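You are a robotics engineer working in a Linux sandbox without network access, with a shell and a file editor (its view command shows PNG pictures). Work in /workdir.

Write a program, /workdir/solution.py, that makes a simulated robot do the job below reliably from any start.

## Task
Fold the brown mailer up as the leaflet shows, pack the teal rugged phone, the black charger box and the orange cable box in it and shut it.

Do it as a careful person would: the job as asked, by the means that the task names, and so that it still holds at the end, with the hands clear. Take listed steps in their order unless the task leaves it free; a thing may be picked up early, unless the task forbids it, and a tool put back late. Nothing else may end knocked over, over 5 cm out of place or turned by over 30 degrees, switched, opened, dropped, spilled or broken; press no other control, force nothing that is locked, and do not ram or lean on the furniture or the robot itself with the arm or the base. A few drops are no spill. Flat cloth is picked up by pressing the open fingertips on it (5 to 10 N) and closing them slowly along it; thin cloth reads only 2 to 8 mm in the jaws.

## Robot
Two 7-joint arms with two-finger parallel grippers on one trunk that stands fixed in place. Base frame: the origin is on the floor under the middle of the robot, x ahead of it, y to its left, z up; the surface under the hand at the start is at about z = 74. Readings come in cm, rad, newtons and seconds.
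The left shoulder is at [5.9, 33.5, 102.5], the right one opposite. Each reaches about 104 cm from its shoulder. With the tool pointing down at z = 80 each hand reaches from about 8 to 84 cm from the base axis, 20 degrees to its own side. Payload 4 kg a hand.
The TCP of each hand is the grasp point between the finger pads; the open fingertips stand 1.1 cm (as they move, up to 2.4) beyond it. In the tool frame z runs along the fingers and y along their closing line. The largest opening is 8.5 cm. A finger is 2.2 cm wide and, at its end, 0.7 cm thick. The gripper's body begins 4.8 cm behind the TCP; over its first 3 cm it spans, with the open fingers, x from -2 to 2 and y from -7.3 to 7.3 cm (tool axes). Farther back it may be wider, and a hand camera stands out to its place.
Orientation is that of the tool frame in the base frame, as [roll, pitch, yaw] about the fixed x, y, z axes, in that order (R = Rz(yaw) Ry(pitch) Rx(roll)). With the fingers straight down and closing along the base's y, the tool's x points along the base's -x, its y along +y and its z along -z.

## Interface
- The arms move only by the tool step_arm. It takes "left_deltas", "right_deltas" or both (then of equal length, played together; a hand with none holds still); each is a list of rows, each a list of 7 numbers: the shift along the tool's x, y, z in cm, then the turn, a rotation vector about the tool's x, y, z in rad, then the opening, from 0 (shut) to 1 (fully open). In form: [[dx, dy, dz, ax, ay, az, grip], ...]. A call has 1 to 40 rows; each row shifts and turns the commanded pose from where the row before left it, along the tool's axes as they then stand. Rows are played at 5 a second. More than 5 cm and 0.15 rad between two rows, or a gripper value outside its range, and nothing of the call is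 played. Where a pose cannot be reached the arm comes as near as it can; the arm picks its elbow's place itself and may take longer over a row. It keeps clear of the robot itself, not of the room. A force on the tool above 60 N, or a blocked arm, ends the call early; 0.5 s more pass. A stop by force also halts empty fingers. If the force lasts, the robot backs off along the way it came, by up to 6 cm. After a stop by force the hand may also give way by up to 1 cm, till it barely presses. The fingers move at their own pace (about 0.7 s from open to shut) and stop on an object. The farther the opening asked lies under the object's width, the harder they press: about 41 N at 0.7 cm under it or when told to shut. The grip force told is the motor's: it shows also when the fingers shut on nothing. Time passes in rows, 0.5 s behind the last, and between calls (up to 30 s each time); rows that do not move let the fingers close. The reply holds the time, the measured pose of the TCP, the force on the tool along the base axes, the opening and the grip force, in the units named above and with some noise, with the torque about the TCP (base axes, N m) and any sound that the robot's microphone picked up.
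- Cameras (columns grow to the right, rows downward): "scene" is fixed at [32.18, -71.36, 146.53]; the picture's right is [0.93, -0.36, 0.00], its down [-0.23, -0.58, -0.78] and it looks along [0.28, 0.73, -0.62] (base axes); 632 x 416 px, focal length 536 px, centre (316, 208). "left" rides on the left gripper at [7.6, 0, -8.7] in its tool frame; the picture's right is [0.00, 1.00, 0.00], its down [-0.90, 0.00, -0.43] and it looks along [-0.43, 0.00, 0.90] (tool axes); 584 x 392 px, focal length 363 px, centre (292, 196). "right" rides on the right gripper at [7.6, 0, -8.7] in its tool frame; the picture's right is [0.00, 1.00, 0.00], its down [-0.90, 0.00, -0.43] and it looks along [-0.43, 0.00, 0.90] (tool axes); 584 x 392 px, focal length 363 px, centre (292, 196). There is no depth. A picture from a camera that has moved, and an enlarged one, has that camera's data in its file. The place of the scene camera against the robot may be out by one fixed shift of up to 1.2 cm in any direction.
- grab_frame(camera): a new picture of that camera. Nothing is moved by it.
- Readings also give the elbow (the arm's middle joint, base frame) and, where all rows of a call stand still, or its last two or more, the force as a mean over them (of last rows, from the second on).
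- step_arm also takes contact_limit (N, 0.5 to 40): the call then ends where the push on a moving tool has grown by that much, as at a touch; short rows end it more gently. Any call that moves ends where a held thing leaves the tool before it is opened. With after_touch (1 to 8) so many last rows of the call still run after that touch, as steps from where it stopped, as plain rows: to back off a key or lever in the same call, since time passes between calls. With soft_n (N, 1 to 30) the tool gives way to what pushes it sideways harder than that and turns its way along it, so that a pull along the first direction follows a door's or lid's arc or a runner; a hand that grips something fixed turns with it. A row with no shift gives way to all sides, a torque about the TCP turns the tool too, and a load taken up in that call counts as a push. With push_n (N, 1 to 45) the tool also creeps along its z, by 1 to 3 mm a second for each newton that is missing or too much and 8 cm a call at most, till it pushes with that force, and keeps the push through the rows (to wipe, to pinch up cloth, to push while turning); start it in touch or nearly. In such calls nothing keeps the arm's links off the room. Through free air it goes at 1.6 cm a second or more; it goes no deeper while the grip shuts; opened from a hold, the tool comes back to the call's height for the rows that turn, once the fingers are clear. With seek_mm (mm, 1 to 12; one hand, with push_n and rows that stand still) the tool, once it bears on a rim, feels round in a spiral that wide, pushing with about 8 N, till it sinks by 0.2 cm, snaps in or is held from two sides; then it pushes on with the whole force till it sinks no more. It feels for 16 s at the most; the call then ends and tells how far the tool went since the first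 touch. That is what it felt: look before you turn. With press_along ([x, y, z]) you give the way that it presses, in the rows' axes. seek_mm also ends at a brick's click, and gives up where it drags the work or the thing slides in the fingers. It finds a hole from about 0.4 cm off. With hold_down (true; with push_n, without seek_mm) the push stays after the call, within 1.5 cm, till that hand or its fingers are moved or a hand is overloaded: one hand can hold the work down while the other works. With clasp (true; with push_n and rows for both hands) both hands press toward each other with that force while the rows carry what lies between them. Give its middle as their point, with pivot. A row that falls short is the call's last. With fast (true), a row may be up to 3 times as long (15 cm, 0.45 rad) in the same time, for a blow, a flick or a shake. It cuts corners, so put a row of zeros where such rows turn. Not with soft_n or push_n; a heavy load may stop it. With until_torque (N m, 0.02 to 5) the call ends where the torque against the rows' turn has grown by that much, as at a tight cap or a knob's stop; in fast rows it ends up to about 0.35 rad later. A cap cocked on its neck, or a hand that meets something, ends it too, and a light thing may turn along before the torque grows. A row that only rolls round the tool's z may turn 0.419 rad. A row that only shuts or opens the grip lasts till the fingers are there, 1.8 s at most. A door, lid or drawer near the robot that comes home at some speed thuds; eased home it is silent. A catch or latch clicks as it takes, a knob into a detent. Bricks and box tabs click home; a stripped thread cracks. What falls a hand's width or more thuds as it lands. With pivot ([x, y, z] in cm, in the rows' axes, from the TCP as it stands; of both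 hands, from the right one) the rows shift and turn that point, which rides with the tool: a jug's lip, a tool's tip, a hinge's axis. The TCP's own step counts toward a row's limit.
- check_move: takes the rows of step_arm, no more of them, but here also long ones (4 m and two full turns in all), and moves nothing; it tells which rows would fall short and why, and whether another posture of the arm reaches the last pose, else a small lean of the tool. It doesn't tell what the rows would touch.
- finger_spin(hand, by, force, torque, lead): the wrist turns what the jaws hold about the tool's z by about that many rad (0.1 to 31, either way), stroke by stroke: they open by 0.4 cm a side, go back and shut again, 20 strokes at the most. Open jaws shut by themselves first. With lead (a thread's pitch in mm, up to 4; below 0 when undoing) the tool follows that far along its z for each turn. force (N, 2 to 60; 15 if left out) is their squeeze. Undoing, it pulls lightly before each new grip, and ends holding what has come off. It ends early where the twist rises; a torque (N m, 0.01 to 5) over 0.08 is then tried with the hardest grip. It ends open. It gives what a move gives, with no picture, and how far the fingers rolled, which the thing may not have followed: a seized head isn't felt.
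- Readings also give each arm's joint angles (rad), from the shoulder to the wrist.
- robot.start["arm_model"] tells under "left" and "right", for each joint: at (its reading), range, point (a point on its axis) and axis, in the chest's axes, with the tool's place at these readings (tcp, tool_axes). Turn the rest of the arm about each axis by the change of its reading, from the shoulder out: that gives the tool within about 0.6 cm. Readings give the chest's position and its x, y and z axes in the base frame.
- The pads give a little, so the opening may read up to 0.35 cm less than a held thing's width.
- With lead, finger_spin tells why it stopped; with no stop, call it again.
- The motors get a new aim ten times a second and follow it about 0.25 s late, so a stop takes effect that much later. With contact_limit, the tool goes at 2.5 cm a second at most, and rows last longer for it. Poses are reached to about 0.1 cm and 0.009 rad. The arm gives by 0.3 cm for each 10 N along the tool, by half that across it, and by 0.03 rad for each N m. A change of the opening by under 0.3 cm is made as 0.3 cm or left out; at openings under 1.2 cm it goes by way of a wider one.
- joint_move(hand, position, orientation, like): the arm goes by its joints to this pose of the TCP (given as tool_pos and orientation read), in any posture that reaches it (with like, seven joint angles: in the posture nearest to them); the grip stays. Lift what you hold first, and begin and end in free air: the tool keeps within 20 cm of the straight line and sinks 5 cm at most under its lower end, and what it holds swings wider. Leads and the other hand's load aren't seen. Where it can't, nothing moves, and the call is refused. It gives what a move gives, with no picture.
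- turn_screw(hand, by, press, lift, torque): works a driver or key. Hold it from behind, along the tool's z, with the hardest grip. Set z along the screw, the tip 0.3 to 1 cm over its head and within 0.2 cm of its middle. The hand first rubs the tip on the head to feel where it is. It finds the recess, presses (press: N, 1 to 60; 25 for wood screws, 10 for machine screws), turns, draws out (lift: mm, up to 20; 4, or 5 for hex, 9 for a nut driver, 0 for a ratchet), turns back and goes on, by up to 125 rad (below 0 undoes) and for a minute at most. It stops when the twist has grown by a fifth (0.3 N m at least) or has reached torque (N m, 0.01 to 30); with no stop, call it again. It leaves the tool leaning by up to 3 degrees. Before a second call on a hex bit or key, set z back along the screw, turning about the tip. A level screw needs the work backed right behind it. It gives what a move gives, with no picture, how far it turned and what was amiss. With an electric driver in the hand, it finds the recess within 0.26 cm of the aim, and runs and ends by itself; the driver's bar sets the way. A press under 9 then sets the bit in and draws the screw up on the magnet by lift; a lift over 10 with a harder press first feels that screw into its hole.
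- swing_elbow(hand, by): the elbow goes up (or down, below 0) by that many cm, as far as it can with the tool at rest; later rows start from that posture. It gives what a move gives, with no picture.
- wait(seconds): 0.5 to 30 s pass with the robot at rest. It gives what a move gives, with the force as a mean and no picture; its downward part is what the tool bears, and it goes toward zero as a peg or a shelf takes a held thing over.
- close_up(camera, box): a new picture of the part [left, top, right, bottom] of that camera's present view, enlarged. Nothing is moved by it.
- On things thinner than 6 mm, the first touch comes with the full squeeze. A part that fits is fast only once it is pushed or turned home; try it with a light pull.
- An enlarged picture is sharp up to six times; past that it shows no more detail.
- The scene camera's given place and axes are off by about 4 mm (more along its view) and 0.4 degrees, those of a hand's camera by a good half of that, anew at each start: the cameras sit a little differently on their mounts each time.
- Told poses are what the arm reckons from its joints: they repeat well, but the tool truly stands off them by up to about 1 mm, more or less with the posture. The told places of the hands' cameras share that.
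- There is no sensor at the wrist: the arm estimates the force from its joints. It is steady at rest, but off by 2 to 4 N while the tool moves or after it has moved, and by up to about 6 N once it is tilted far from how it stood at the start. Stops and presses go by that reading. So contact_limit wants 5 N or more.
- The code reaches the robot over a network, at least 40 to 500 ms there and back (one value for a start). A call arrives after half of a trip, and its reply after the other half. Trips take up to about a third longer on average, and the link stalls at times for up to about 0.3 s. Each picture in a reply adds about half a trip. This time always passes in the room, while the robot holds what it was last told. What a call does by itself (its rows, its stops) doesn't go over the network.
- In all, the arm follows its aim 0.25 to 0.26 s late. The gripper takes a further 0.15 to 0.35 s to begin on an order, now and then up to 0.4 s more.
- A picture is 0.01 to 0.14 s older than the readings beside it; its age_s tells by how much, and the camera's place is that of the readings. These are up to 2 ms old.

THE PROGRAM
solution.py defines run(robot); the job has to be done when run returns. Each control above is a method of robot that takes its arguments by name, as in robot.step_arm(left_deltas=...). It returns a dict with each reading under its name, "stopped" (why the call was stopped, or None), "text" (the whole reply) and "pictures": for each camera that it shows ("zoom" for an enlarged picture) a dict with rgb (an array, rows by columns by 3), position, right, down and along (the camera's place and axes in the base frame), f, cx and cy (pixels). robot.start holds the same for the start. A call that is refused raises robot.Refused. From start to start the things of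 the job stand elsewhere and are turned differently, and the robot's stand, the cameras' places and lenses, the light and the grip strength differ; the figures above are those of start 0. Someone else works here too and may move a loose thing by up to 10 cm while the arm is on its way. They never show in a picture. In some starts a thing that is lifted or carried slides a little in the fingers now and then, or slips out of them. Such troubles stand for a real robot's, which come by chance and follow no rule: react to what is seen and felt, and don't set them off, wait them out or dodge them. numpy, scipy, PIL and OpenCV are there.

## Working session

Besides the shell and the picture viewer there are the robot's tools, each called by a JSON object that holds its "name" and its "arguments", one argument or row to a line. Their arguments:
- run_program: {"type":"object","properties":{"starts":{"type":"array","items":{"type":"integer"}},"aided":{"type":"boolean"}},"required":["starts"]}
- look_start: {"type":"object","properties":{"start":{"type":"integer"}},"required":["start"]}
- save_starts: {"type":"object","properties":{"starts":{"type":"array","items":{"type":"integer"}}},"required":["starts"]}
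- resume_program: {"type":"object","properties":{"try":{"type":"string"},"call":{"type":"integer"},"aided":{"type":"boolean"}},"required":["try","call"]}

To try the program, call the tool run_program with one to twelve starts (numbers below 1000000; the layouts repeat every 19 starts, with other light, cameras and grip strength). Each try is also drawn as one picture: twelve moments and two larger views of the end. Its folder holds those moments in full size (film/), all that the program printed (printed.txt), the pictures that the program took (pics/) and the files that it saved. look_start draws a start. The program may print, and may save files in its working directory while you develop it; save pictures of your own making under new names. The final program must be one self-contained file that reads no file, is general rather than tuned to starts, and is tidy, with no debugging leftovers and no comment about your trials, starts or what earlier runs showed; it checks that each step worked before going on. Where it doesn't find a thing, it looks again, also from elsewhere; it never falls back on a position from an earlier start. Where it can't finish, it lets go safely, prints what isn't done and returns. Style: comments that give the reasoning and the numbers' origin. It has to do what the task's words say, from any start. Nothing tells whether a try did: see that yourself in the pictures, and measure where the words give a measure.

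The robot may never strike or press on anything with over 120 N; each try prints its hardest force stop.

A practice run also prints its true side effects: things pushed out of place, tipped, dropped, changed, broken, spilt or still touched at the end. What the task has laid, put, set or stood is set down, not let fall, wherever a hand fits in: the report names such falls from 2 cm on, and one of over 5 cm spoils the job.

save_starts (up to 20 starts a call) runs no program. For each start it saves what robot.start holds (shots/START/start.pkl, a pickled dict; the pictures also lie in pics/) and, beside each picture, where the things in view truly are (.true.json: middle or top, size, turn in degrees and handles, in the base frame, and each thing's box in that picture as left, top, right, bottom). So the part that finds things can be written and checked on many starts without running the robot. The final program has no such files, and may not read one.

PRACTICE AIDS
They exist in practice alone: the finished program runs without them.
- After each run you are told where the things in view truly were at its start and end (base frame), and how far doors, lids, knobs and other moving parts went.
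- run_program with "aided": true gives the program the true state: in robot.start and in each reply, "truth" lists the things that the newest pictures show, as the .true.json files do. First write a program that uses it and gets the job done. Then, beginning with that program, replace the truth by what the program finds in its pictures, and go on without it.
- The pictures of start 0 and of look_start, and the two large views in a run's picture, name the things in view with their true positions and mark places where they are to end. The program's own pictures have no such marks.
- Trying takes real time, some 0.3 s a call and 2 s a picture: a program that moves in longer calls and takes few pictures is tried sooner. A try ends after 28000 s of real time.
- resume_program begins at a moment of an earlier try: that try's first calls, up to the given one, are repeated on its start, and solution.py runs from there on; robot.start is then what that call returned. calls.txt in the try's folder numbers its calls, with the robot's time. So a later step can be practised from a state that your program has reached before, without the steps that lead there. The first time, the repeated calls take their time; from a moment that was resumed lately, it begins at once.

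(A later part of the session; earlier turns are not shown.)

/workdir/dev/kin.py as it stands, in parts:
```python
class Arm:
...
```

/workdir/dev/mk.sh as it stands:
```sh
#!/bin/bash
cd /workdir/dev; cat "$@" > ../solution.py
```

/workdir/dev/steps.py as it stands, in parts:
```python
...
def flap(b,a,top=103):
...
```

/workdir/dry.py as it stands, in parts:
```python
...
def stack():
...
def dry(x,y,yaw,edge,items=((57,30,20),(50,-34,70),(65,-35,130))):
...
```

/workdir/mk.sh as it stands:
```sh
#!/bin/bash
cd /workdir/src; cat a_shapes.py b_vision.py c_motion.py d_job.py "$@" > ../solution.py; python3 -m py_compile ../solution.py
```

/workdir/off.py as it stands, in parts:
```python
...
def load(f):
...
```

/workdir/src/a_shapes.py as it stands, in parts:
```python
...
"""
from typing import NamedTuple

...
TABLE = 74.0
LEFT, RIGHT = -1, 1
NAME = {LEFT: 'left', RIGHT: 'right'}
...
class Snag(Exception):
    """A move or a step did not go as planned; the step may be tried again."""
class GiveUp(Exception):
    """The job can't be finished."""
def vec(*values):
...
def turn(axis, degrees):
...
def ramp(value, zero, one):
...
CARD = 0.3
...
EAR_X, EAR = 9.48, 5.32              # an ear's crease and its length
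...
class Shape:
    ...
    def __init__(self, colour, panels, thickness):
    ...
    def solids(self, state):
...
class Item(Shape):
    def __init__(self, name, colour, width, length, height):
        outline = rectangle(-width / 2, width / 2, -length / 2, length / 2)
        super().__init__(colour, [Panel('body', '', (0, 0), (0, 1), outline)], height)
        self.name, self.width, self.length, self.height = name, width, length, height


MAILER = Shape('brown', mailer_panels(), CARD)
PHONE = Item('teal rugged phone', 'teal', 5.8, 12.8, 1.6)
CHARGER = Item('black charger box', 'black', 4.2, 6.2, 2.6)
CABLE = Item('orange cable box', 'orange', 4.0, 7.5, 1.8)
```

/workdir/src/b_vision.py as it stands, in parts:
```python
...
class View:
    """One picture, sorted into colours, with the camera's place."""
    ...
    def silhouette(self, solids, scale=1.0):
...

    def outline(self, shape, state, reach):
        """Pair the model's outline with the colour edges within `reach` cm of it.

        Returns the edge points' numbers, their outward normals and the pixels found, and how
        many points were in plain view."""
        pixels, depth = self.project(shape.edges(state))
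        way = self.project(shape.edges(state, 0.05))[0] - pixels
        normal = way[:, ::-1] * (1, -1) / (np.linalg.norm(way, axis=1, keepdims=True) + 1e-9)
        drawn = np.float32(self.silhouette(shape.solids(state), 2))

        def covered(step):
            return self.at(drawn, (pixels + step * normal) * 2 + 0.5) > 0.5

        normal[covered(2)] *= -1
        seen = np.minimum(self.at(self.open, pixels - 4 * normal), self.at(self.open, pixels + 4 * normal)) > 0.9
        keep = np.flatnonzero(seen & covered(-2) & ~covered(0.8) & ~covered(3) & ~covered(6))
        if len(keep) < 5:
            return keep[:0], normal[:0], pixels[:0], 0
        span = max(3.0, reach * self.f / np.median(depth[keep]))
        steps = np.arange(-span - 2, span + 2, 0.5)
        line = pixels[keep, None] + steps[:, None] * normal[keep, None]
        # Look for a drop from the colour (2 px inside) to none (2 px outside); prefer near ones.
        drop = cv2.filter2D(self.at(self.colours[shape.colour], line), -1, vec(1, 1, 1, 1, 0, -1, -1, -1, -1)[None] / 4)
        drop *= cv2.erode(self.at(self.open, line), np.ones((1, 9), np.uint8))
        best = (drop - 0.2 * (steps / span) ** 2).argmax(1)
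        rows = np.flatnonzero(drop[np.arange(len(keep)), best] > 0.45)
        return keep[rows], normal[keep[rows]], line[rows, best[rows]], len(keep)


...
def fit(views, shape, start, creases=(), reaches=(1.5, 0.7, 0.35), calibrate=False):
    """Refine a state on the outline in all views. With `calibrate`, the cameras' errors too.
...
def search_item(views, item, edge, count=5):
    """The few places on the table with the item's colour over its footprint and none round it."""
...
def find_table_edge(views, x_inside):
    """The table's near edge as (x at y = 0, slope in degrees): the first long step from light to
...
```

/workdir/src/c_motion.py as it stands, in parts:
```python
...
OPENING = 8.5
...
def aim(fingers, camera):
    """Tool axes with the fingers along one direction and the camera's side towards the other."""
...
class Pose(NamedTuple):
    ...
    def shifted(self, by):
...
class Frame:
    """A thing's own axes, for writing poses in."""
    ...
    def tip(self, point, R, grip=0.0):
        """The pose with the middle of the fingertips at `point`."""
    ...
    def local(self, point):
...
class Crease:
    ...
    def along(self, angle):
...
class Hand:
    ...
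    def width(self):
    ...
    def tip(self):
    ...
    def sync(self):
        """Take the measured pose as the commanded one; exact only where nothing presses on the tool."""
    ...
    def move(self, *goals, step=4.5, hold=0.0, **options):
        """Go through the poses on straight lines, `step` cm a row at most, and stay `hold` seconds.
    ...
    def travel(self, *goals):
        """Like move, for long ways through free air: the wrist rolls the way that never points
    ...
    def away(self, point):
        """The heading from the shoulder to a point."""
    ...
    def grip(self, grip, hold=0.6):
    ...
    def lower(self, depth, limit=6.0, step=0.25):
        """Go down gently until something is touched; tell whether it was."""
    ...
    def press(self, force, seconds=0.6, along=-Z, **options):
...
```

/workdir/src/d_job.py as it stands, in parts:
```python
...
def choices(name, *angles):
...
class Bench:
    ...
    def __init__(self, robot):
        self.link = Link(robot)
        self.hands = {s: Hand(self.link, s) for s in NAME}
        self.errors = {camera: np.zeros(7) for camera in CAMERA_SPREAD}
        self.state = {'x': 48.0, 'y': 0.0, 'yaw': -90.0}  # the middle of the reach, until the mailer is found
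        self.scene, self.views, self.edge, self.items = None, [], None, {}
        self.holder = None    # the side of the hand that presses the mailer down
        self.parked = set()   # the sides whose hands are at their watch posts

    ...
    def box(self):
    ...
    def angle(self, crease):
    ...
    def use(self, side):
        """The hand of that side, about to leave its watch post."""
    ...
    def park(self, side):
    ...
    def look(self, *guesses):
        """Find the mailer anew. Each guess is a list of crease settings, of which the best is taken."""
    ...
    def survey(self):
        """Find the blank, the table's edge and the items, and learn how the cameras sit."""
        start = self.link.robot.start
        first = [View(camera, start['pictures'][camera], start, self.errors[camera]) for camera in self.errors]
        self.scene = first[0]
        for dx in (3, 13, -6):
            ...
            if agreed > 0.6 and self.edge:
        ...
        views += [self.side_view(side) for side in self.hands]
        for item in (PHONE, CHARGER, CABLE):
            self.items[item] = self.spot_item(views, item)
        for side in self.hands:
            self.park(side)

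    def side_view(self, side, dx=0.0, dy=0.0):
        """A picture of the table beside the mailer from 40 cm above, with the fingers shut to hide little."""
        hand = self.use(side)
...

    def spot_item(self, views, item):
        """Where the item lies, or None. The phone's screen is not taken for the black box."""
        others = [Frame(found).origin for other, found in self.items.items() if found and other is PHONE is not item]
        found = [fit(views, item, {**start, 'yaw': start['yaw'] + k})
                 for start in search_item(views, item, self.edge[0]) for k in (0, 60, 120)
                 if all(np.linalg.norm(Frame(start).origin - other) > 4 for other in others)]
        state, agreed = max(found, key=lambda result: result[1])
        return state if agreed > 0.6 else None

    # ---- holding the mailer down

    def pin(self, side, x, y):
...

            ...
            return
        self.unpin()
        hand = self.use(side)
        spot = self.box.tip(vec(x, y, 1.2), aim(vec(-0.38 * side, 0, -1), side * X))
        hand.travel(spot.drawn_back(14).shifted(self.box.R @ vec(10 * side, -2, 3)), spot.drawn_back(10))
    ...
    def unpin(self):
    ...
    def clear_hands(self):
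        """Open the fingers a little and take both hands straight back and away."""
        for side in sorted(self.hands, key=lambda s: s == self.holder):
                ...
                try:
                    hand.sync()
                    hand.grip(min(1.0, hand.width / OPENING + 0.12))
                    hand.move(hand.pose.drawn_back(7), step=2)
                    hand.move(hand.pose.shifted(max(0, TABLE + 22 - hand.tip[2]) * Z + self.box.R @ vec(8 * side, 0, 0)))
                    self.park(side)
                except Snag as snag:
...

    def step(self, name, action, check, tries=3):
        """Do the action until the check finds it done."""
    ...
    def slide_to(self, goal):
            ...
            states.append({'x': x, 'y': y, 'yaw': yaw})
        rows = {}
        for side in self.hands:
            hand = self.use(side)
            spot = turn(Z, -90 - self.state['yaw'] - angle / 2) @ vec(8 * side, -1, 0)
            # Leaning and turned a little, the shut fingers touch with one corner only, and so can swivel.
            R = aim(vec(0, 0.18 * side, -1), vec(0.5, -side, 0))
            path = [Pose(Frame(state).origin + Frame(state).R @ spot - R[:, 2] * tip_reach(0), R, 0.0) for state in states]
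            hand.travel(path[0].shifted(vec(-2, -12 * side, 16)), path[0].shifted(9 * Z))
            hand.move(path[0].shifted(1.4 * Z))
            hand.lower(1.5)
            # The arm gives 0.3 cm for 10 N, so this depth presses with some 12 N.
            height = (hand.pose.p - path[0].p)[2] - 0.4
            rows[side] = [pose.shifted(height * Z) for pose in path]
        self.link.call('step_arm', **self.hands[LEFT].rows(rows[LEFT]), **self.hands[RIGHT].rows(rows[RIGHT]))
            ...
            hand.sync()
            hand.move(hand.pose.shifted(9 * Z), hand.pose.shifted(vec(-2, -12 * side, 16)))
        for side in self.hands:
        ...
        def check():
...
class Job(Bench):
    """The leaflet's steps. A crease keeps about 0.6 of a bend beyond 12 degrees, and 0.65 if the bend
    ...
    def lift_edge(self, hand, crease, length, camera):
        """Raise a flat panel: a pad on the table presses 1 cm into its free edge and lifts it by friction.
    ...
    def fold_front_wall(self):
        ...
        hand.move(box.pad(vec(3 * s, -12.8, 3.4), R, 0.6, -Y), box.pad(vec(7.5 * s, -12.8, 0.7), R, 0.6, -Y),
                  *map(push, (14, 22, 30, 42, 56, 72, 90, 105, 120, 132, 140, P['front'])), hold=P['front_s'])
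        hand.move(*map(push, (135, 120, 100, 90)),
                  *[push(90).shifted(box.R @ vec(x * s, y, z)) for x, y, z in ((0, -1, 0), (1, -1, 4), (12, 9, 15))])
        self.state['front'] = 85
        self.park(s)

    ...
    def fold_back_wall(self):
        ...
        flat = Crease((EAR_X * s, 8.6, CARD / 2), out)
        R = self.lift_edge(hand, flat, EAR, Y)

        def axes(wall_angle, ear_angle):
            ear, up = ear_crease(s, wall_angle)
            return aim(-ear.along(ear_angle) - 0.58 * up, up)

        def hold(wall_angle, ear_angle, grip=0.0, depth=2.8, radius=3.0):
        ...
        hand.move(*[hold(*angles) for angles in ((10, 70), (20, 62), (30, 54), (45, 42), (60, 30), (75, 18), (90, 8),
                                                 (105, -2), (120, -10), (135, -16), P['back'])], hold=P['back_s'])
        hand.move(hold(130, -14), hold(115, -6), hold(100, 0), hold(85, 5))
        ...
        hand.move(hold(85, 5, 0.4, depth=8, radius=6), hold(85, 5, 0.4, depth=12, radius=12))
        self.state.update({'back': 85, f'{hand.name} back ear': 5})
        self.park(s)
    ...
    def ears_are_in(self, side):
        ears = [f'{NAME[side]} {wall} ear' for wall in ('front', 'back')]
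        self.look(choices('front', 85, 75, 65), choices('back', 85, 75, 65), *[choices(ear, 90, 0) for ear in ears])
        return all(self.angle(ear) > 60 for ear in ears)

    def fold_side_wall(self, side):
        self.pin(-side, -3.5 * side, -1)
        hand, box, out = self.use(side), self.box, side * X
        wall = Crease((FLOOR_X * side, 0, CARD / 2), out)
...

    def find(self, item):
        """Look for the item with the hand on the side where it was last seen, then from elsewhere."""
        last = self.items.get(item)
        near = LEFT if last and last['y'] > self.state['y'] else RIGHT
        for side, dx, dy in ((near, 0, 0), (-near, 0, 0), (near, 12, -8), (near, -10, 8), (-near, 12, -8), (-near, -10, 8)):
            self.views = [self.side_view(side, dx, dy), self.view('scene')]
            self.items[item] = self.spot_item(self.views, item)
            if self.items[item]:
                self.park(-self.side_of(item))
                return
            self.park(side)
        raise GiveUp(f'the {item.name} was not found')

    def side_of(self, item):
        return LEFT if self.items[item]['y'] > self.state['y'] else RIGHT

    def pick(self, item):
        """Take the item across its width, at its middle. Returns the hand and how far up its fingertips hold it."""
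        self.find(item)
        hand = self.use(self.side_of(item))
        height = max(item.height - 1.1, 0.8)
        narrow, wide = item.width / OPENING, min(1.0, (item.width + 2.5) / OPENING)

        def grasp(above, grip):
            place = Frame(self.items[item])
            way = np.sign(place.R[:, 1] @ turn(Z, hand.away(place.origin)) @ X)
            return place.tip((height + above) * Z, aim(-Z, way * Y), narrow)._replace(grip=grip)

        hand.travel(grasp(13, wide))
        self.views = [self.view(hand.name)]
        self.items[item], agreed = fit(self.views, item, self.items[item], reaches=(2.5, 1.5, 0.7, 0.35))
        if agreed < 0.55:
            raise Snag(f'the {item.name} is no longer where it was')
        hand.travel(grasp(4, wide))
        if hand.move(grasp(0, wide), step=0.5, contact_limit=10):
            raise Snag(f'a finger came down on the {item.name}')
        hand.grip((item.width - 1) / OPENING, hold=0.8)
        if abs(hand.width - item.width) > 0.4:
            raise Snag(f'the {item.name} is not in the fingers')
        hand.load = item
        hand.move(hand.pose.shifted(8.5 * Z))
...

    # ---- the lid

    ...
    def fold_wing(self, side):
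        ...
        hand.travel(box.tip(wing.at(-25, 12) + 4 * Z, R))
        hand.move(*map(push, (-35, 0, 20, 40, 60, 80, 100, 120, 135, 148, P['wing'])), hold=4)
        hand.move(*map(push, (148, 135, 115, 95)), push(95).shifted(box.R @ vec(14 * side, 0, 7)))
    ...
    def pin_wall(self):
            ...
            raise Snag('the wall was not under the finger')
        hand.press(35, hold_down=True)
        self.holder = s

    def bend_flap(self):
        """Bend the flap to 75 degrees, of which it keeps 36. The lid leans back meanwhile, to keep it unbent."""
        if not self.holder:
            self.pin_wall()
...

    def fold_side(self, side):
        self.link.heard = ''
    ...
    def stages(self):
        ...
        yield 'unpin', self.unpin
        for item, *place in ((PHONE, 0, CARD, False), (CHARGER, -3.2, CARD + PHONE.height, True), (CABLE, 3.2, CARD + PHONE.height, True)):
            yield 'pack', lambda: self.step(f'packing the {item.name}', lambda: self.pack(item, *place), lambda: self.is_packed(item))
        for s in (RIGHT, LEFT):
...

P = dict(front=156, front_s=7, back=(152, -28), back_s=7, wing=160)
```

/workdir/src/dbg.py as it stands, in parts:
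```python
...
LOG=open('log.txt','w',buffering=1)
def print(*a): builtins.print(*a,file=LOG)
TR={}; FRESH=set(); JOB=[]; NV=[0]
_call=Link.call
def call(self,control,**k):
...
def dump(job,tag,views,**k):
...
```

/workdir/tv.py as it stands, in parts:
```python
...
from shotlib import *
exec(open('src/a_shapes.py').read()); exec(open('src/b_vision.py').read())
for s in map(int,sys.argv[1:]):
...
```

View /tmp/m.png

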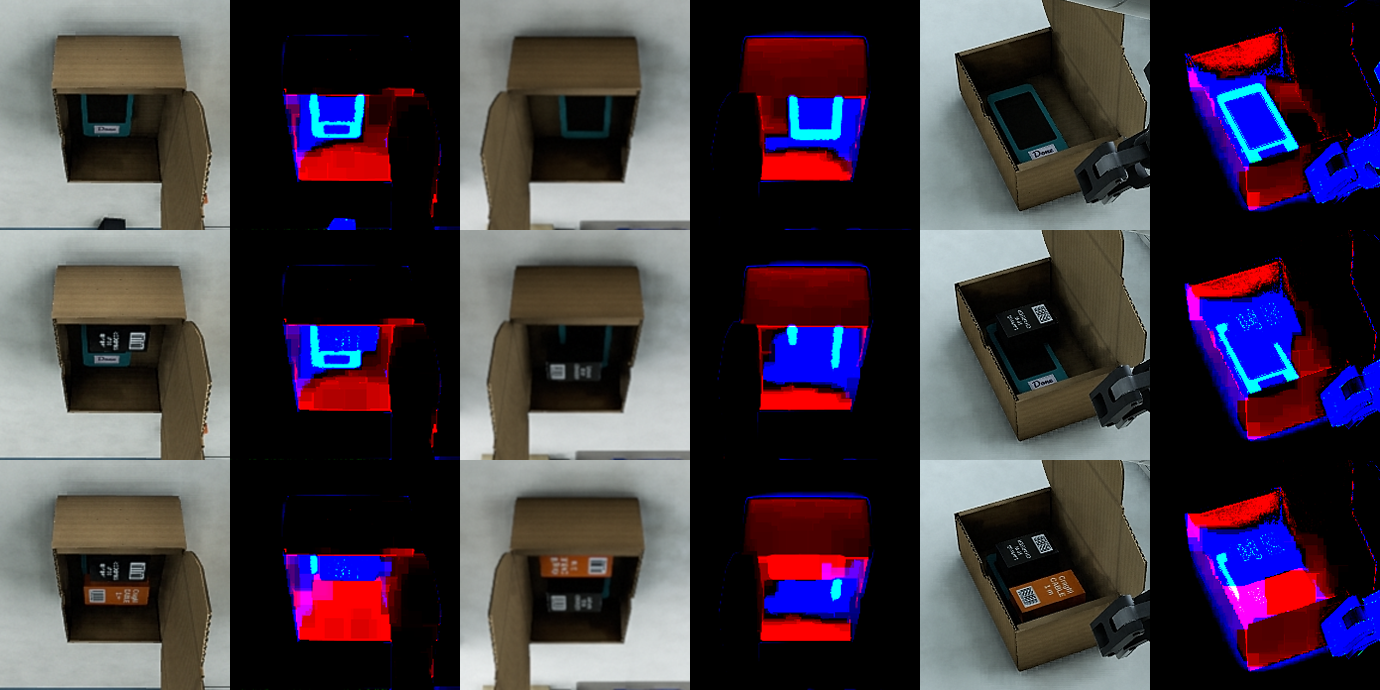

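```bash
cd /workdir && cp -r src /tmp/src_037 && python3 - <<'E'
p='src/d_job.py'; s=open(p).read()
def rep(a,b):
    global s
    assert s.count(a)==1,(s.count(a),a); s=s.replace(a,b)
def between(a,b,new):
    global s
    i=s.index(a); j=s.index(b,i); s=s[:i]+new+s[j:]

rep("""        rows = {}
        for side in self.hands:
            hand = self.use(side)
            spot = turn(Z, -90 - self.state['yaw'] - angle / 2) @ vec(8 * side, -1, 0)
""","""        # The table rubs at the pressed panel's corners, so only a press on the outermost small
        # panels has the leverage to turn the blank: side flaps, front ears, wings or the lid's flap.
        spots = [vec(19.5 * s, 0, 0) for s in NAME]
        if not self.angle('front'):
            spots += [vec(x * s, y, 0) for s in NAME for x, y in ((12, -8.5), (11.3, 19), (0, 26))]
        rows = {}
        for side in self.hands:
            hand = self.use(side)
            spot = max(spots, key=lambda spot: -side * (turn(Z, self.state['yaw'] + angle / 2) @ spot)[1])
""")
rep("""            # The arm gives 0.3 cm for 10 N, so this depth presses with some 12 N.
            height = (hand.pose.p - path[0].p)[2] - 0.4
""","""            # The stop leaves 0.15 cm of air, and the arm gives 0.3 cm for 10 N: this presses with 10 N.
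            height = (hand.pose.p - path[0].p)[2] - 0.5
""")
rep("hand.travel(path[0].shifted(vec(-2, -12 * side, 16)), path[0].shifted(9 * Z))","hand.travel(path[0].shifted(vec(0, -5 * side, 16)), path[0].shifted(6 * Z))")
rep("hand.move(hand.pose.shifted(9 * Z), hand.pose.shifted(vec(-2, -12 * side, 16)))","hand.move(hand.pose.shifted(6 * Z), hand.pose.shifted(vec(0, -5 * side, 16)))")

rep("""        for item in (PHONE, CHARGER, CABLE):
            self.items[item] = self.spot_item(views, item)
        for side in self.hands:
            self.park(side)
""","""        for side in self.hands:
            self.park(side)
        for item in (PHONE, CHARGER, CABLE):
            self.items[item] = self.spot_item(views, item)
""")
between("    def spot_item(self","    # ---- holding the mailer down",'''    def spot_item(self, views, item):
        """Where the item lies on the table, or None. The phone's screen is not taken for the black box."""
        starts = search_item(views, item, self.edge[0])
        if item is CHARGER and self.items.get(PHONE):
            starts = [start for start in starts if np.linalg.norm(Frame(start).origin - Frame(self.items[PHONE]).origin) > 4]
        found = [fit(views, item, {**start, 'yaw': start['yaw'] + k}) for start in starts for k in (0, 60, 120)]
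        state, agreed = max(found, key=lambda result: result[1])
        return state if agreed > 0.6 else None

''')
rep('''        """Open the fingers a little and take both hands straight back and away."""''','''        """Set down what is carried, open the fingers a little and take both hands straight back and away."""''')
rep("""                    hand.sync()
                    hand.grip(min(1.0, hand.width""","""                    hand.sync()
                    if hand.load:
                        hand.load = None
                        hand.lower(12, limit=8, step=0.5)
                    hand.grip(min(1.0, hand.width""")
rep("140, P['front'])), hold=P['front_s'])","140, 156)), hold=7)")
rep("(135, -16), P['back'])], hold=P['back_s'])","(135, -16), (152, -28))], hold=7)")
rep("148, P['wing'])), hold=4)","148, 160)), hold=4)")
rep("""        self.state['front'] = 85
""","""        # The ears were bent back against the side flaps meanwhile, and keep some of that.
        self.state.update({'front': 85, 'left front ear': -13, 'right front ear': -13})
""")
rep("self.state.update({'back': 85, f'{hand.name} back ear': 5})","self.state.update({'back': 85, f'{NAME[s]} back ear': 5, f'{NAME[-s]} back ear': -13})")
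rep("*[choices(ear, 90, 0) for ear in ears])","*[choices(ear, 90, 45, 0, -13) for ear in ears])")

between("    def find(self, item):","    # ---- the lid",'''    def find(self, item):
        """Search the table with more and more pictures. Returns the item's state or None."""
        self.look()
        views = self.views + [self.view('scene')]
        for dx, dy in ((0, 0), (12, -10), (-10, 8)):
            for side in self.hands:
                views.append(self.side_view(side, dx, dy))
                self.park(side)
            # The box hides what is behind it, and its shady inside would pass for black or orange.
            found = self.spot_item([view.without(MAILER.solids(self.state)) for view in views], item)
            if found:
                return found
        return None

    def pick(self, item):
        """Take the item from the table, across its width. Returns the hand."""
        narrow, wide = item.width / OPENING, min(1.0, (item.width + 2.5) / OPENING)

        def grasp(above):
            place = Frame(state)
            way = np.sign(place.R[:, 1] @ turn(Z, hand.away(place.origin)) @ X)
            return place.tip((item.held_at + above) * Z, aim(-Z, way * Y), narrow)._replace(grip=wide)

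        # Until it is set down, its place counts as unknown: after any mishap it is searched for.
        state = self.items.pop(item, None) or self.find(item)
        if not state:
            raise GiveUp(f'the {item.name} was not found')
        hand = self.use(LEFT if state['y'] > self.state['y'] else RIGHT)
        hand.travel(grasp(13))
        self.views = [self.view(hand.name).without(MAILER.solids(self.state))]
        state, agreed = fit(self.views, item, state, reaches=(2.5, 1.5, 0.7, 0.35))
        if agreed < 0.55:
            raise Snag(f'the {item.name} is no longer where it was')
        hand.travel(grasp(4))
        if hand.move(grasp(0), step=0.5, contact_limit=10):
            raise Snag(f'a finger came down on the {item.name}')
        hand.grip((item.width - 1) / OPENING, hold=0.8)
        if abs(hand.width - item.width) > 0.4:
            raise Snag(f'the {item.name} is not in the fingers')
        hand.load = item
        hand.move(hand.pose.shifted(8.5 * Z))
        return hand

    def pack(self, item, x, y, floor, across):
        """Lay the item at (x, y) on a surface `floor` cm high, lengthwise or across the box."""
        hand = self.pick(item)
        s = hand.side

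        def carry(x, y, z):
            R = aim(-Z, -Y if across else s * X)
            return self.box.tip(vec(x, y, z + item.held_at), R, item.width / OPENING)._replace(grip=hand.pose.grip)

        hand.travel(carry(23 * s, -5, 8.5))
        for _ in range(3):
            self.look()
            # It comes in from the front, since the lid's wings still stand out at the back.
            hand.travel(carry(x, -4, 8.5))
            hand.move(carry(x, -1.3, 7.5), carry(x, y, floor + 2.5), hold=0.4)
            hand.lower(3.2, limit=8, step=0.3)
            self.look()
            miss = self.box.local(hand.tip) - vec(x, y, floor + item.held_at)
            if np.linalg.norm(miss[:2]) < 2 and abs(miss[2]) < 1.2:
                break
            hand.move(hand.pose.shifted((9.5 - hand.tip[2] + TABLE) * Z), step=2)
        else:
            raise Snag(f'the {item.name} would not go into its place')
        hand.load = None
        hand.move(hand.pose.shifted(0.1 * Z)._replace(grip=(item.width + 0.6) / OPENING), hold=0.8)
        hand.move(hand.pose.shifted(5 * Z), step=2)
        hand.move(*[hand.pose.shifted(self.box.R @ way) for way in (vec(0, -1.5, 3), vec(0, -5.5, 5), vec(22 * s, -5.5, 8))])
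        self.packed.append(item)
        self.park(s)

    def is_packed(self, item):
        """Whether it was in the fingers until it was seen and felt to lie in its place."""
        self.look()
        return item in self.packed

''')
rep("self.scene, self.views, self.edge, self.items = None, [], None, {}","self.scene, self.views, self.edge = None, [], None\n        self.items = {}       # the states of the items on the table\n        self.packed = []")
rep("""((PHONE, 0, CARD, False), (CHARGER, -3.2, CARD + PHONE.height, True), (CABLE, 3.2, CARD + PHONE.height, True)):""","""((PHONE, 0, -0.3, CARD, False), (CHARGER, -3.2, 0, CARD + PHONE.height, True), (CABLE, 3.2, 0, CARD + PHONE.height, True)):""")
rep("lambda: self.is_packed(item))","lambda: self.is_packed(item), 5)")
rep("""        hand.press(35, hold_down=True)
        self.holder = s
""","""        hand.press(35, hold_down=True)
        self.holder = s
        self.look()
        if np.linalg.norm(self.box.local(hand.tip)[:2] - (9.3 * s, -1)) > 2.5:
            raise Snag('the mailer was not where the finger came down')
""")
s=s[:s.index("\n\nP = dict(")]
open(p,'w').write(s)

p='src/a_shapes.py'; s=open(p).read()
rep("""    def __init__(self, name, colour, width, length, height):
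""","""    def __init__(self, name, colour, width, length, height, held_at):
""")
rep("""        self.name, self.width, self.length, self.height = name, width, length, height
""","""        self.name, self.width, self.length, self.height = name, width, length, height
        self.held_at = held_at  # the fingertips' height over its underside
""")
rep("5.8, 12.8, 1.6)","5.8, 12.8, 1.6, 0.6)"); rep("4.2, 6.2, 2.6)","4.2, 6.2, 2.6, 0.6)"); rep("4.0, 7.5, 1.8)","4.0, 7.5, 1.8, 0.4)")
open(p,'w').write(s)

p='src/b_vision.py'; s=open(p).read()
rep("""    def outline(self, shape""",'''    def without(self, solids):
        """The same view with these solids, and 2 px round them, counted as hidden."""
        view = copy(self)
        view.open = self.open * (1 - cv2.dilate(self.silhouette(solids), np.ones((5, 5), np.uint8)))
        return view

    def outline(self, shape''')
open(p,'w').write(s)
p='src/a_shapes.py'; s=open(p).read()
rep("from typing import NamedTuple","from copy import copy\nfrom typing import NamedTuple")
open(p,'w').write(s)
E
cat dry.py
```

```text
"""kinematic dry run of src/: joint margins, hand-hand and hand-mailer clearance.  dry.py x y yaw edge"""
import sys,pickle,numpy as np
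from scipy.spatial import cKDTree
from scipy.spatial.transform import Rotation as Rot
A=lambda *v: np.array(v,float)
exec(open('dev/kin.py').read())
for f in('a_shapes','b_vision','c_motion','d_job'): exec(compile(open(f'/workdir/src/{f}.py').read(),f,'exec'))
reach=tip_reach
def box(x0,x1,y0,y1,z0,z1,st=1.0):
    f=lambda a,b:np.linspace(a,b,max(2,int(abs(b-a)/st)+2)); return np.stack(np.meshgrid(f(x0,x1),f(y0,y1),f(z0,z1)),-1).reshape(-1,3)
_c={}
def cloud(g):
    g=round(g,1)
    if g in _c: return _c[g]
    t=reach(g); w=g*4.25; P=[]
    for s in(-1,1):
        P+=[box(-1.1,1.1,s*w,s*(w+.75),t-3.75,t),box(-1.95,1.95,s*w,s*(w+3.1),t-5.6,t-4.6),box(-1.95,1.95,0,s*(6+1.3*g),-7.5,-5.0)]
    a=np.linspace(0,6.28,20)
    for z in np.arange(-31,-6.5,1.5): r=3.75 if z>-11 else 4.6; P.append(np.c_[r*np.cos(a),r*np.sin(a),z+0*a])
    P+=[box(6.2,9,-1.4,1.4,-10.2,-7.2),box(4,8.5,-4.5,4.5,-20,-14,1.5),box(-6.5,-4,-2.5,2.5,-16,-11,1.5)]
    _c[g]=np.vstack(P); return _c[g]
def stack():
    f=sys._getframe(2); o=[]
    while f: o.append(f'{f.f_code.co_name}:{f.f_lineno}' if f.f_code.co_filename=='d_job' else f.f_code.co_name); f=f.f_back
    return o
def where(): return [n for n in stack() if ':' in n and 'lambda' not in n and 'step' not in n][:2]
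class Fake:
    class Refused(Exception): pass
    def __init__(s):
        s.start=pickle.load(open('shots/16/start.pkl','rb')); s.n=0; s.t=0; s.job=None; s.w={}
        s.arm={h:Arm(s.start,h) for h in('left','right')}; s.q={h:s.arm[h].q0.copy() for h in s.arm}
        s.P={h:[np.array(s.start[h+'_tool_pos']),Rot.from_euler('xyz',s.start[h+'_orientation']).as_matrix(),1.] for h in('left','right')}
    def pts(s,h): p,R,g=s.P[h]; return p+cloud(g)@R.T
    def card(s):
        S=MAILER.solids(s.job.state); w=np.random.RandomState(0).dirichlet([.3]*4,150)
        return cKDTree(np.vstack([MAILER.edges(s.job.state)]+[w@x[[0,1,2,len(x)//2-1]] for x in S]))
    def reply(s,stopped=None,heard=''):
        r=dict(s.start); r.update(text='',stopped=stopped,t=s.t,heard=heard)
        for h,(p,R,g) in s.P.items(): r[h+'_tool_pos']=list(p); r[h+'_orientation']=list(Rot.from_matrix(R).as_euler('xyz')); r[h+'_gripper_width']=max(.36,g*8.5+(1 if any(n.startswith(('pick','pack')) for n in stack()) and g*8.5<5 else 0)); r[h+'_mean force']=[0,0,0]; r[h+'_joint angles']=list(np.round(s.q[h],2))
        return r
    def step_arm(s,left_deltas=None,right_deltas=None,**k):
        s.n+=1; D={h:d for h,d in(('left',left_deltas),('right',right_deltas)) if d}; dm=99; low=99; st=None; err=0; mar={h:(9,0) for h in D}; am=99; jump=0; el=999; cm=99
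        free='travel' in stack(); card=s.card() if free else None
        for i in range(len(next(iter(D.values())))):
            s.t+=.2
            for h,d in D.items():
                p,R,g=s.P[h]; row=np.array(d[i]); assert np.linalg.norm(row[:3])<5 and np.linalg.norm(row[3:6])<.15,(row,where())
                s.P[h]=[p+R@row[:3],R@Rot.from_rotvec(row[3:6]).as_matrix(),row[6]]; p,R,g=s.P[h]
                q,e=s.arm[h].ik(s.q[h],(p,R)); jump=max(jump,abs(q-s.q[h]).max()); s.q[h]=q; err=max(err,e); m=np.minimum(q-s.arm[h].lo,s.arm[h].hi-q); mar[h]=min(mar[h],(m.min(),m.argmin()+1))
                low=min(low,s.pts(h)[np.abs(cloud(g)[:,2]-reach(g))>4,2].min()-74)
                if free: cm=min(cm,card.query(s.pts(h),distance_upper_bound=4)[0].min())
                if 'contact_limit' in k and (s.pts(h)[:,2].min()<74.05 or 'lower' in stack() and i>=(11 if any('shut_lid' in n for n in stack()) else 3)): st='touch'
            dm=min(dm,cKDTree(s.pts('left')).query(s.pts('right'),distance_upper_bound=8)[0].min())
            am=min(am,s.gap()); el=min(el,*[s.arm[h].fk(s.q[h])[2][3:6,2].min() for h in D])
            if st: break
        s.t+=.8; bad=[]
        if dm<2.5: bad.append(f'hands {dm:.1f}')
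        if cm<2: bad.append(f'card {cm:.1f}')
        if low<1.2: bad.append(f'low {low:.1f}')
        if err>3e-3: bad.append(f'SHORT {err:.3f}')
        if am<12: bad.append(f'arms {am:.1f}')
        if el<87: bad.append(f'elbow {el:.0f}')
        if jump>.6: bad.append(f'jump {jump:.1f}')
        for h,(a,c) in mar.items():
            if a<.1: bad.append(f'{h} j{c} {a:.2f}')
        if bad: print(f'  call {s.n} {where()}: {bad}')
        return s.reply(st,'click' if k.get('push_n')==12 else '')
    def gap(s):
        P=[]
        for h in s.arm:
            p,R,pts,_=s.arm[h].fk(s.q[h]); k=[pts[1],pts[3],pts[5],p-R[:,2]*14]; P.append(np.vstack([np.linspace(a,c,12) for a,c in zip(k,k[1:])]))
        return cKDTree(P[0]).query(P[1])[0].min()
    def joint_move(s,hand,position,orientation,like):
        s.n+=1; h=hand; R=Rot.from_euler('xyz',orientation).as_matrix(); q=A(*like); p,R0,_,_=s.arm[h].fk(q); g=s.P[h][2]
        q=min((s.arm[h].ik(A(*like[:6],j7),(A(*position),R),pull=A(*like)) for j7 in(-2.5,-1.2,0,1.2,2.5)),key=lambda r:(r[1]>3e-3,np.linalg.norm(r[0]-like))); q,e=q
        q0=s.q[h]; p0=s.P[h][0]; dev=0; sink=0; am=99; cm=99; card=s.card(); dm=99
        for t in np.linspace(0,1,21):
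            s.q[h]=q0+t*(q-q0); p,Rt=s.arm[h].fk(s.q[h])[:2]; s.P[h]=[p,Rt,g]; dev=max(dev,np.linalg.norm(p-np.linspace(p0,position,30),axis=1).min()); sink=max(sink,min(p0[2],position[2])-p[2]); am=min(am,s.gap())
            cm=min(cm,card.query(s.pts(h),distance_upper_bound=5)[0].min()); dm=min(dm,cKDTree(s.pts('left')).query(s.pts('right'),distance_upper_bound=8)[0].min())
        s.P[h][:2]=A(*position),R; s.t+=1+2.5*abs(q-q0).max()
        if dev>12 or sink>3 or am<12 or e>3e-3 or cm<3 or dm<3: print(f'  call {s.n} joint_move {h} {where()} dev {dev:.0f} sink {sink:.0f} arms {am:.0f} card {cm:.1f} hands {dm:.1f} e {e:.3f} from {q0.round(1)}')
        return s.reply()
def dry(x,y,yaw,edge,items=((57,30,20),(50,-34,70),(65,-35,130))):
    f=Fake(); job=f.job=Job(f); IT=dict(zip((PHONE,CHARGER,CABLE),[dict(zip(('x','y','yaw'),i)) for i in items]))
    def survey():
        for s,h in job.hands.items(): h.jump(job.watch_pose(s,3))
        job.state.update(x=x,y=y,yaw=yaw); job.edge=(edge,0); job.items=dict(IT)
        for s in job.hands: job.side_view(s)
        for s in job.hands: job.park(s)
    def look(*a): f.t+=2.5
    job.survey=survey; job.look=look; job.view=job.close_view=lambda *a:None; job.spot_item=lambda v,i,*a,**k:IT[i]
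    globals()['fit']=lambda v,s,st,*a,**k:(st,1)
    for name,stage in job.stages(): stage()
    print('time',round(f.t),'calls',f.n)
if __name__=='__main__': dry(*map(float,sys.argv[1:5]))
```

```bash
cd /workdir && python3 - <<'E'
p='src/d_job.py'; s=open(p).read()
def rep(a,b):
    global s
    assert s.count(a)==1,(s.count(a),a); s=s.replace(a,b)
s=s[:s.index("    def fold_side(self, side):")]+'''    def steps(self):
        """The leaflet's steps in their order, each with its action and its check."""
        def both(name, action, check, first):
            return [(name.format(NAME[s]), partial(action, s), partial(check, s)) for s in (first, -first)]

        # The three don't fit side by side with room for the fingers, so the boxes go across the phone.
        on_phone = CARD + PHONE.height
        places = {PHONE: (0, -0.3, CARD, False), CHARGER: (-3.2, 0, on_phone, True), CABLE: (3.2, 0, on_phone, True)}
        return [('folding up the front wall', self.fold_front_wall, self.front_wall_stands),
                ('folding up the back wall', self.fold_back_wall, self.back_wall_stands),
                *both('folding in the {} ears', self.fold_ears, self.ears_are_in, RIGHT),
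                *both('locking the {} wall', self.fold_side_wall, self.side_wall_is_locked, LEFT),
                *[(f'packing the {item.name}', partial(self.pack, item, *place), partial(self.is_packed, item))
                  for item, place in places.items()],
                *both('folding in the {} wing', self.fold_wing, self.wing_is_in, RIGHT),
                ('bending the flap', self.bend_flap, self.flap_is_bent),
                ('shutting the lid', self.shut_lid, self.lid_is_shut)]


def run(robot):
    job = Job(robot)
    steps = job.steps()
    try:
        job.survey()
        while steps:
            job.step(*steps[0])
            steps.pop(0)
    except (GiveUp, Snag) as trouble:
        print(f'Stopped: {trouble}. Not done: {", ".join(name for name, _, _ in steps)}.')
    finally:
        job.clear_hands()
'''
rep("def step(self, name, action, check, tries=3):","def step(self, name, action, check, tries=4):")
rep("""    def fold_side_wall(self, side):
""","""    def fold_side_wall(self, side):
        self.link.heard = ''
""")
rep("""        hand = self.pick(item)
""","""        self.unpin()
        hand = self.pick(item)
""")
open(p,'w').write(s)
p='src/a_shapes.py'; s=open(p).read()
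rep("from copy import copy\n","from copy import copy\nfrom functools import partial\n")
open(p,'w').write(s)
p='dry.py'; s=open(p).read()
rep("    for name,stage in job.stages(): stage()\n","    job.survey()\n    for st in job.steps(): job.step(*st)\n")
rep("job.view=job.close_view=lambda *a:None;","job.view=job.close_view=lambda *a:type('V',(),dict(without=lambda *a:None))();")
rep("(11 if any('shut_lid' in n for n in stack()) else 3)","(11 if any('shut_lid' in n for n in stack()) else 8 if any('pack' in n for n in stack()) else 3)")
open(p,'w').write(s)
p='src/dbg.py'; s=open(p).read()
rep("def print(*a): builtins.print(*a,file=LOG)","def print(*a):\n    builtins.print(*a,file=LOG)\n    if str(a[0]).startswith('Stopped'): builtins.print(str(a[0])[:120])")
open(p,'w').write(s)
E
./mk.sh dbg.py; for a in "59.9 -0.2 133 30.5" "50 5 150 30" "45 -8 -19 22" "33 -10 -118 20.5" "52 12 -59 36"; do echo == $a; python3 dry.py $a; done
```

```text
== 59.9 -0.2 133 30.5
  call 121 ['pin:156', 'fold_side_wall:422']: ['card 1.1']
time 681 calls 244
== 50 5 150 30
  call 121 ['pin:156', 'fold_side_wall:422']: ['card 1.1']
time 680 calls 244
== 45 -8 -19 22
  call 121 ['pin:156', 'fold_side_wall:422']: ['card 1.1']
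time 676 calls 244
== 33 -10 -118 20.5
  call 12 ['slide_to:248', 'square_up:273']: ['SHORT 0.227', 'right j4 0.00']
  call 13 ['slide_to:249', 'square_up:273']: ['SHORT 0.381', 'right j4 0.00']
  call 14 ['slide_to:250', 'square_up:273']: ['SHORT 0.406', 'right j4 0.00']
  call 15 ['slide_to:254', 'square_up:273']: ['SHORT 0.417', 'right j4 0.00']
  call 121 ['pin:156', 'fold_side_wall:422']: ['card 1.1']
  call 222 ['bend_flap:614']: ['right j4 0.09']
time 675 calls 244
== 52 12 -59 36
  call 41 ['fold_back_wall:360']: ['SHORT 0.286', 'left j4 0.00']
  call 42 ['fold_back_wall:363']: ['SHORT 0.248', 'left j4 0.00']
  call 43 ['fold_back_wall:364']: ['SHORT 0.256', 'left j4 0.00']
  call 108 ['pin:156', 'fold_side_wall:422']: ['card 1.1']
time 648 calls 231
```

```bash
cd /workdir && python3 - <<'E'
p='dry.py'; s=open(p).read()
s=s.replace("if a<.1: bad.append(f'{h} j{c} {a:.2f}')","if a<.1: bad.append(f'{h} j{c} {a:.2f} q{s.q[h].round(1)} wrist {(s.P[h][0]-30.9*s.P[h][1][:,2]).round(0)} box {s.job.box.origin.round(0)}')")
open(p,'w').write(s)
E
python3 dry.py 52 12 -59 36; python3 -c "
exec(open('/workdir/dry.py').read().split('def box')[0])
a=Arm(pickle.load(open('shots/16/start.pkl','rb')),'left'); print(a.lo,a.hi)"
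```

```text
  call 41 ['fold_back_wall:360']: ['SHORT 0.286', 'left j4 0.00 q[ 0.3  1.6 -0.8  0.   0.4  2.  -0.2] wrist [ 78.  13. 105.] box [52. -4. 74.]']
  call 42 ['fold_back_wall:363']: ['SHORT 0.248', 'left j4 0.00 q[ 0.3  1.6 -0.8  0.   0.5  2.  -0.2] wrist [ 78.  14. 105.] box [52. -4. 74.]']
  call 43 ['fold_back_wall:364']: ['SHORT 0.256', 'left j4 0.00 q[ 0.3  1.6 -0.9  0.   0.6  2.  -0.2] wrist [ 78.  14. 105.] box [52. -4. 74.]']
  call 108 ['pin:156', 'fold_side_wall:422']: ['card 1.1']
time 648 calls 231
[-3.05433 -2.19911 -3.05433  0.03491 -3.05433 -2.04204 -3.05433] [3.05433 2.19911 3.05433 2.53073 3.05433 2.04204 3.05433]
```

```bash
cd /workdir && cat > /tmp/w.py <<'E'
exec(open('/workdir/off.py').read())
import json
L=[]
for k in range(19):
    st=pickle.load(open(f'shots/{k}/start.pkl','rb'))
    V=[View(c,st['pictures'][c],st,np.zeros(7)) for c in('scene','left','right')]
    T={}
    for f in glob.glob(f'shots/{k}/pics/*.true.json'):
        j=json.load(open(f)); j=j if isinstance(j,list) else j.get('things',j)
        for t in j: T[t['name']]=t
    m=T['brown mailer']; F=Frame(dict(x=m['centre'][0],y=m['centre'][1],yaw=m['yaw']))
    e=find_table_edge(V,F.origin[0]+5*F.R[0,1]-8)
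    it=[(T[i.name]['centre'][0],T[i.name]['centre'][1],T[i.name]['yaw']) if i.name in T else None for i in(PHONE,CHARGER,CABLE)]
    L.append((m['centre'][0],m['centre'][1],m['yaw'],e and float(e[0]),it)); print(k,L[-1],np.round(V[0].position))
pickle.dump(L,open('layouts.pkl','wb'))
E
python3 /tmp/w.py
```

```text
0 (48.4, 2.3, -109.0, 35.25, [(77.9, 25.4, 133.0), (59.0, -28.4, 136.0), (76.9, -34.6, 169.0)]) [ 32. -71. 147.]
1 (49.4, -5.8, -114.0, 35.75, [(68.6, 33.0, -16.0), (59.5, -36.5, 8.0), (70.3, -32.5, 138.0)]) [ 33.  69. 143.]
2 (35.5, -2.2, -93.0, 22.0, [(73.1, 35.0, 6.0), (39.4, -37.4, -51.0), (56.8, -26.6, 56.0)]) [ -4. -71. 189.]
3 (32.3, -7.0, -76.0, None, [(49.4, 30.5, -115.0), (27.3, -34.7, -48.0), (48.3, -31.3, 109.0)]) [ 26.  52. 156.]
4 (49.2, -2.1, -118.0, None, [(64.2, 30.6, -146.0), (50.2, -24.9, -96.0), (62.3, -44.0, -169.0)]) [ 14.  77. 178.]
5 (56.8, -4.0, -19.0, 34.75, [(71.0, 39.4, -7.0), (43.0, -28.7, -146.0), (68.9, -30.6, 180.0)]) [  8. 101. 153.]
6 (33.1, -10.2, -89.0, None, [(54.7, 18.4, -168.0), (46.8, -47.7, 167.0), (59.0, -35.0, 147.0)]) [ 21. -74. 152.]
7 (42.7, -8.1, -71.0, 24.5, [(41.2, 28.7, 176.0), (45.3, -39.8, -149.0), (69.4, -39.6, 149.0)]) [ -5. -61. 197.]
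8 (40.3, 2.3, -84.0, None, [(67.1, 31.0, 102.0), (60.1, -19.8, 25.0), (55.7, -29.5, -41.0)]) [ 15.  89. 166.]
9 (47.4, -10.9, -92.0, None, [(56.3, 19.6, 109.0), (47.7, -40.0, -133.0), (65.4, -34.6, -19.0)]) [  6. -52. 147.]
10 (52.5, 14.4, 150.0, None, [(65.9, 36.0, 46.0), (69.8, -15.9, -175.0), (43.6, -23.2, -140.0)]) [ 36. -51. 155.]
11 (42.1, -6.5, -112.0, None, [(58.3, 23.7, -68.0), (45.4, -41.9, 58.0), (58.8, -32.8, 110.0)]) [ 13.  53. 140.]
12 (60.1, -0.2, 133.0, 31.5, [(57.9, 33.8, -49.0), (40.7, -30.0, 83.0), (65.6, -31.0, -25.0)]) [ 39. -67. 141.]
13 (36.8, 3.5, -59.0, 20.75, [(50.8, 36.2, -143.0), (36.8, -23.7, -104.0), (47.7, -25.6, -37.0)]) [ 16.   7. 174.]
14 (48.8, -16.0, -87.0, 30.5, [(63.7, 30.4, -93.0), (36.1, -42.6, 18.0), (62.0, -43.0, 86.0)]) [ 32. -82. 133.]
15 (50.4, -9.8, -80.0, 34.5, [(71.5, 22.2, 55.0), (63.6, -29.6, 8.0), (41.5, -34.6, 26.0)]) [ 17.  97. 153.]
16 (41.4, 8.6, -98.0, 25.5, [(56.2, 34.4, -107.0), (65.7, -16.9, -84.0), (37.8, -25.9, 179.0)]) [ 13.  18. 172.]
17 (42.5, -5.8, -86.0, 25.5, [(55.8, 17.8, 27.0), (63.3, -24.7, 176.0), (49.5, -37.5, 96.0)]) [ 13. -71. 130.]
18 (35.4, 1.9, -77.0, 25.25, [(60.3, 32.4, 148.0), (62.4, -15.3, 9.0), (41.7, -25.7, -85.0)]) [ 16.  73. 136.]
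```

```bash
cd /workdir && python3 - <<'E'
p='src/d_job.py'; s=open(p).read()
def rep(a,b):
    global s
    assert s.count(a)==1,(s.count(a),a); s=s.replace(a,b)
rep("""            return aim(-ear.along(ear_angle) - 0.58 * up, up)
""","""            return aim(-ear.along(ear_angle) - lean * up, up)
""")
rep("""        R = self.lift_edge(hand, flat, EAR, Y)
""","""        R = self.lift_edge(hand, flat, EAR, Y)
        # Leaning towards the lid keeps the hand off the table later on; far out, the arm is too short for much.
        lean = 0.58 - 0.2 * ramp(self.state['x'], 47, 51)
""")
rep("""            R = aim(vec(0, 0.18 * side, -1), vec(0.5, -side, 0))
""","""            # Near the robot they lean more, which gives the wrist room before the shoulder.
            nearest = min((Frame(state).origin + Frame(state).R @ spot)[0] for state in states)
            R = aim(vec(-0.4 * ramp(nearest, 38, 22), 0.18 * side, -1), vec(0.5, -side, 0))
""")
open(p,'w').write(s)
p='dry.py'; s=open(p).read()
rep("if __name__=='__main__': dry(*map(float,sys.argv[1:5]))","""if __name__=='__main__':
    if len(sys.argv)==5 and '.' in sys.argv[1]: dry(*map(float,sys.argv[1:5]))
    else:
        L=pickle.load(open('layouts.pkl','rb')); E={3:20.5,4:34,6:20.5,8:26,9:32,10:30,11:26}
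        for k in map(int,sys.argv[1:] or range(19)):
            print('==',k); dry(*L[k][:3],L[k][3] or E[k],L[k][4])""")
rep("if cm<2: bad","if cm<1: bad")
rep("    print('time',round(f.t),'calls',f.n)\n","")
open(p,'w').write(s)
E
time python3 dry.py 2>&1 | cut -c1-190
```

```text
== 0
  call 47 ['fold_back_wall:371']: ['low 0.8', 'elbow 86']
  call 49 ['fold_back_wall:373']: ['low 1.0', 'elbow 86']
  call 136 ['pick:496', 'pack:514']: ['SHORT 0.536', 'left j4 0.00 q[ 0.1  1.4 -0.3  0.   0.3  2.  -0.8] wrist [ 78.  25. 120.] box [51.  0. 74.]']
  call 137 ['pick:501', 'pack:514']: ['SHORT 0.037', 'left j4 0.00 q[ 0.1  1.3 -0.3  0.3  0.3  1.6 -0.9] wrist [ 78.  25. 111.] box [51.  0. 74.]']
  call 140 ['pick:508', 'pack:514']: ['SHORT 0.037', 'left j4 0.00 q[ 0.1  1.4 -0.3  0.   0.3  1.7 -0.9] wrist [ 78.  25. 116.] box [51.  0. 74.]']
== 1
  call 47 ['fold_back_wall:371']: ['low 0.8', 'elbow 86']
  call 49 ['fold_back_wall:373']: ['low 1.0', 'elbow 86']
== 2
== 3
  call 164 ['pick:501', 'pack:514']: ['SHORT 0.031', 'right j4 0.00 q[-0.6  0.4 -0.7  2.5  0.8  0.4 -0.1] wrist [ 27. -35. 112.] box [46. -1. 74.]']
  call 165 ['pick:502', 'pack:514']: ['SHORT 0.147', 'right j4 0.00 q[-0.3  0.5 -0.3  2.5  1.3  0.1 -0.5] wrist [ 27. -35. 108.] box [46. -1. 74.]']
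  call 166 ['pick:504', 'pack:514']: ['SHORT 0.146', 'right j4 0.00 q[-0.4  0.5 -0.4  2.5  1.4  0.2 -0.6] wrist [ 27. -35. 108.] box [46. -1. 74.]']
  call 167 ['pick:508', 'pack:514']: ['SHORT 0.021', 'right j4 0.00 q[-1.   0.3 -1.1  2.5  0.5  0.6  0.2] wrist [ 27. -35. 116.] box [46. -1. 74.]']
  call 168 ['pack:521']: ['right j4 0.08 q[-0.6  0.9 -1.4  2.   1.   1.2  1.8] wrist [ 42. -24. 116.] box [46. -1. 74.]']
== 4
  call 47 ['fold_back_wall:371']: ['low 1.0']
  call 49 ['fold_back_wall:373']: ['low 1.2']
== 5
  call 47 ['fold_back_wall:371']: ['low 0.9', 'elbow 87']
  call 49 ['fold_back_wall:373']: ['low 1.0', 'elbow 86']
== 6
  call 47 ['fold_back_wall:371']: ['left j4 0.09 q[-0.2  1.  -0.4  2.4  0.9 -0.8  1.9] wrist [32. 31. 97.] box [36. -6. 74.]']
  call 48 ['fold_back_wall:371']: ['left j4 0.09 q[-0.2  1.  -0.4  2.4  0.9 -0.8  1.9] wrist [32. 31. 97.] box [36. -6. 74.]']
  call 52 joint_move left ['park:68', 'fold_back_wall:377'] dev 28 sink 0 arms 67 card 99.0 hands 99.0 e 0.000 from [-0.7  0.8 -0.5  2.1  2.2 -0.8 -0.6]
== 7
== 8
== 9
== 10
== 11
== 12
== 13
  call 47 ['fold_back_wall:371']: ['right j4 0.09 q[-0.3  1.  -0.4  2.4  0.9 -0.8  1.9] wrist [ 32. -31.  97.] box [37.  6. 74.]']
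  call 48 ['fold_back_wall:371']: ['right j4 0.09 q[-0.3  1.  -0.4  2.4  0.9 -0.8  1.9] wrist [ 32. -31.  97.] box [37.  6. 74.]']
== 14
  call 209 ['bend_flap:618']: ['right j4 0.09 q[ 0.4  0.6 -0.3  2.4 -0.2 -1.  -1.6] wrist [ 28. -18. 106.] box [46. -0. 74.]']
== 15
  call 47 ['fold_back_wall:371']: ['low 0.9', 'elbow 87']
  call 49 ['fold_back_wall:373']: ['low 1.1', 'elbow 87']
== 16
== 17
== 18
real	0m52.993s
user	0m53.099s
sys	0m0.074s
```

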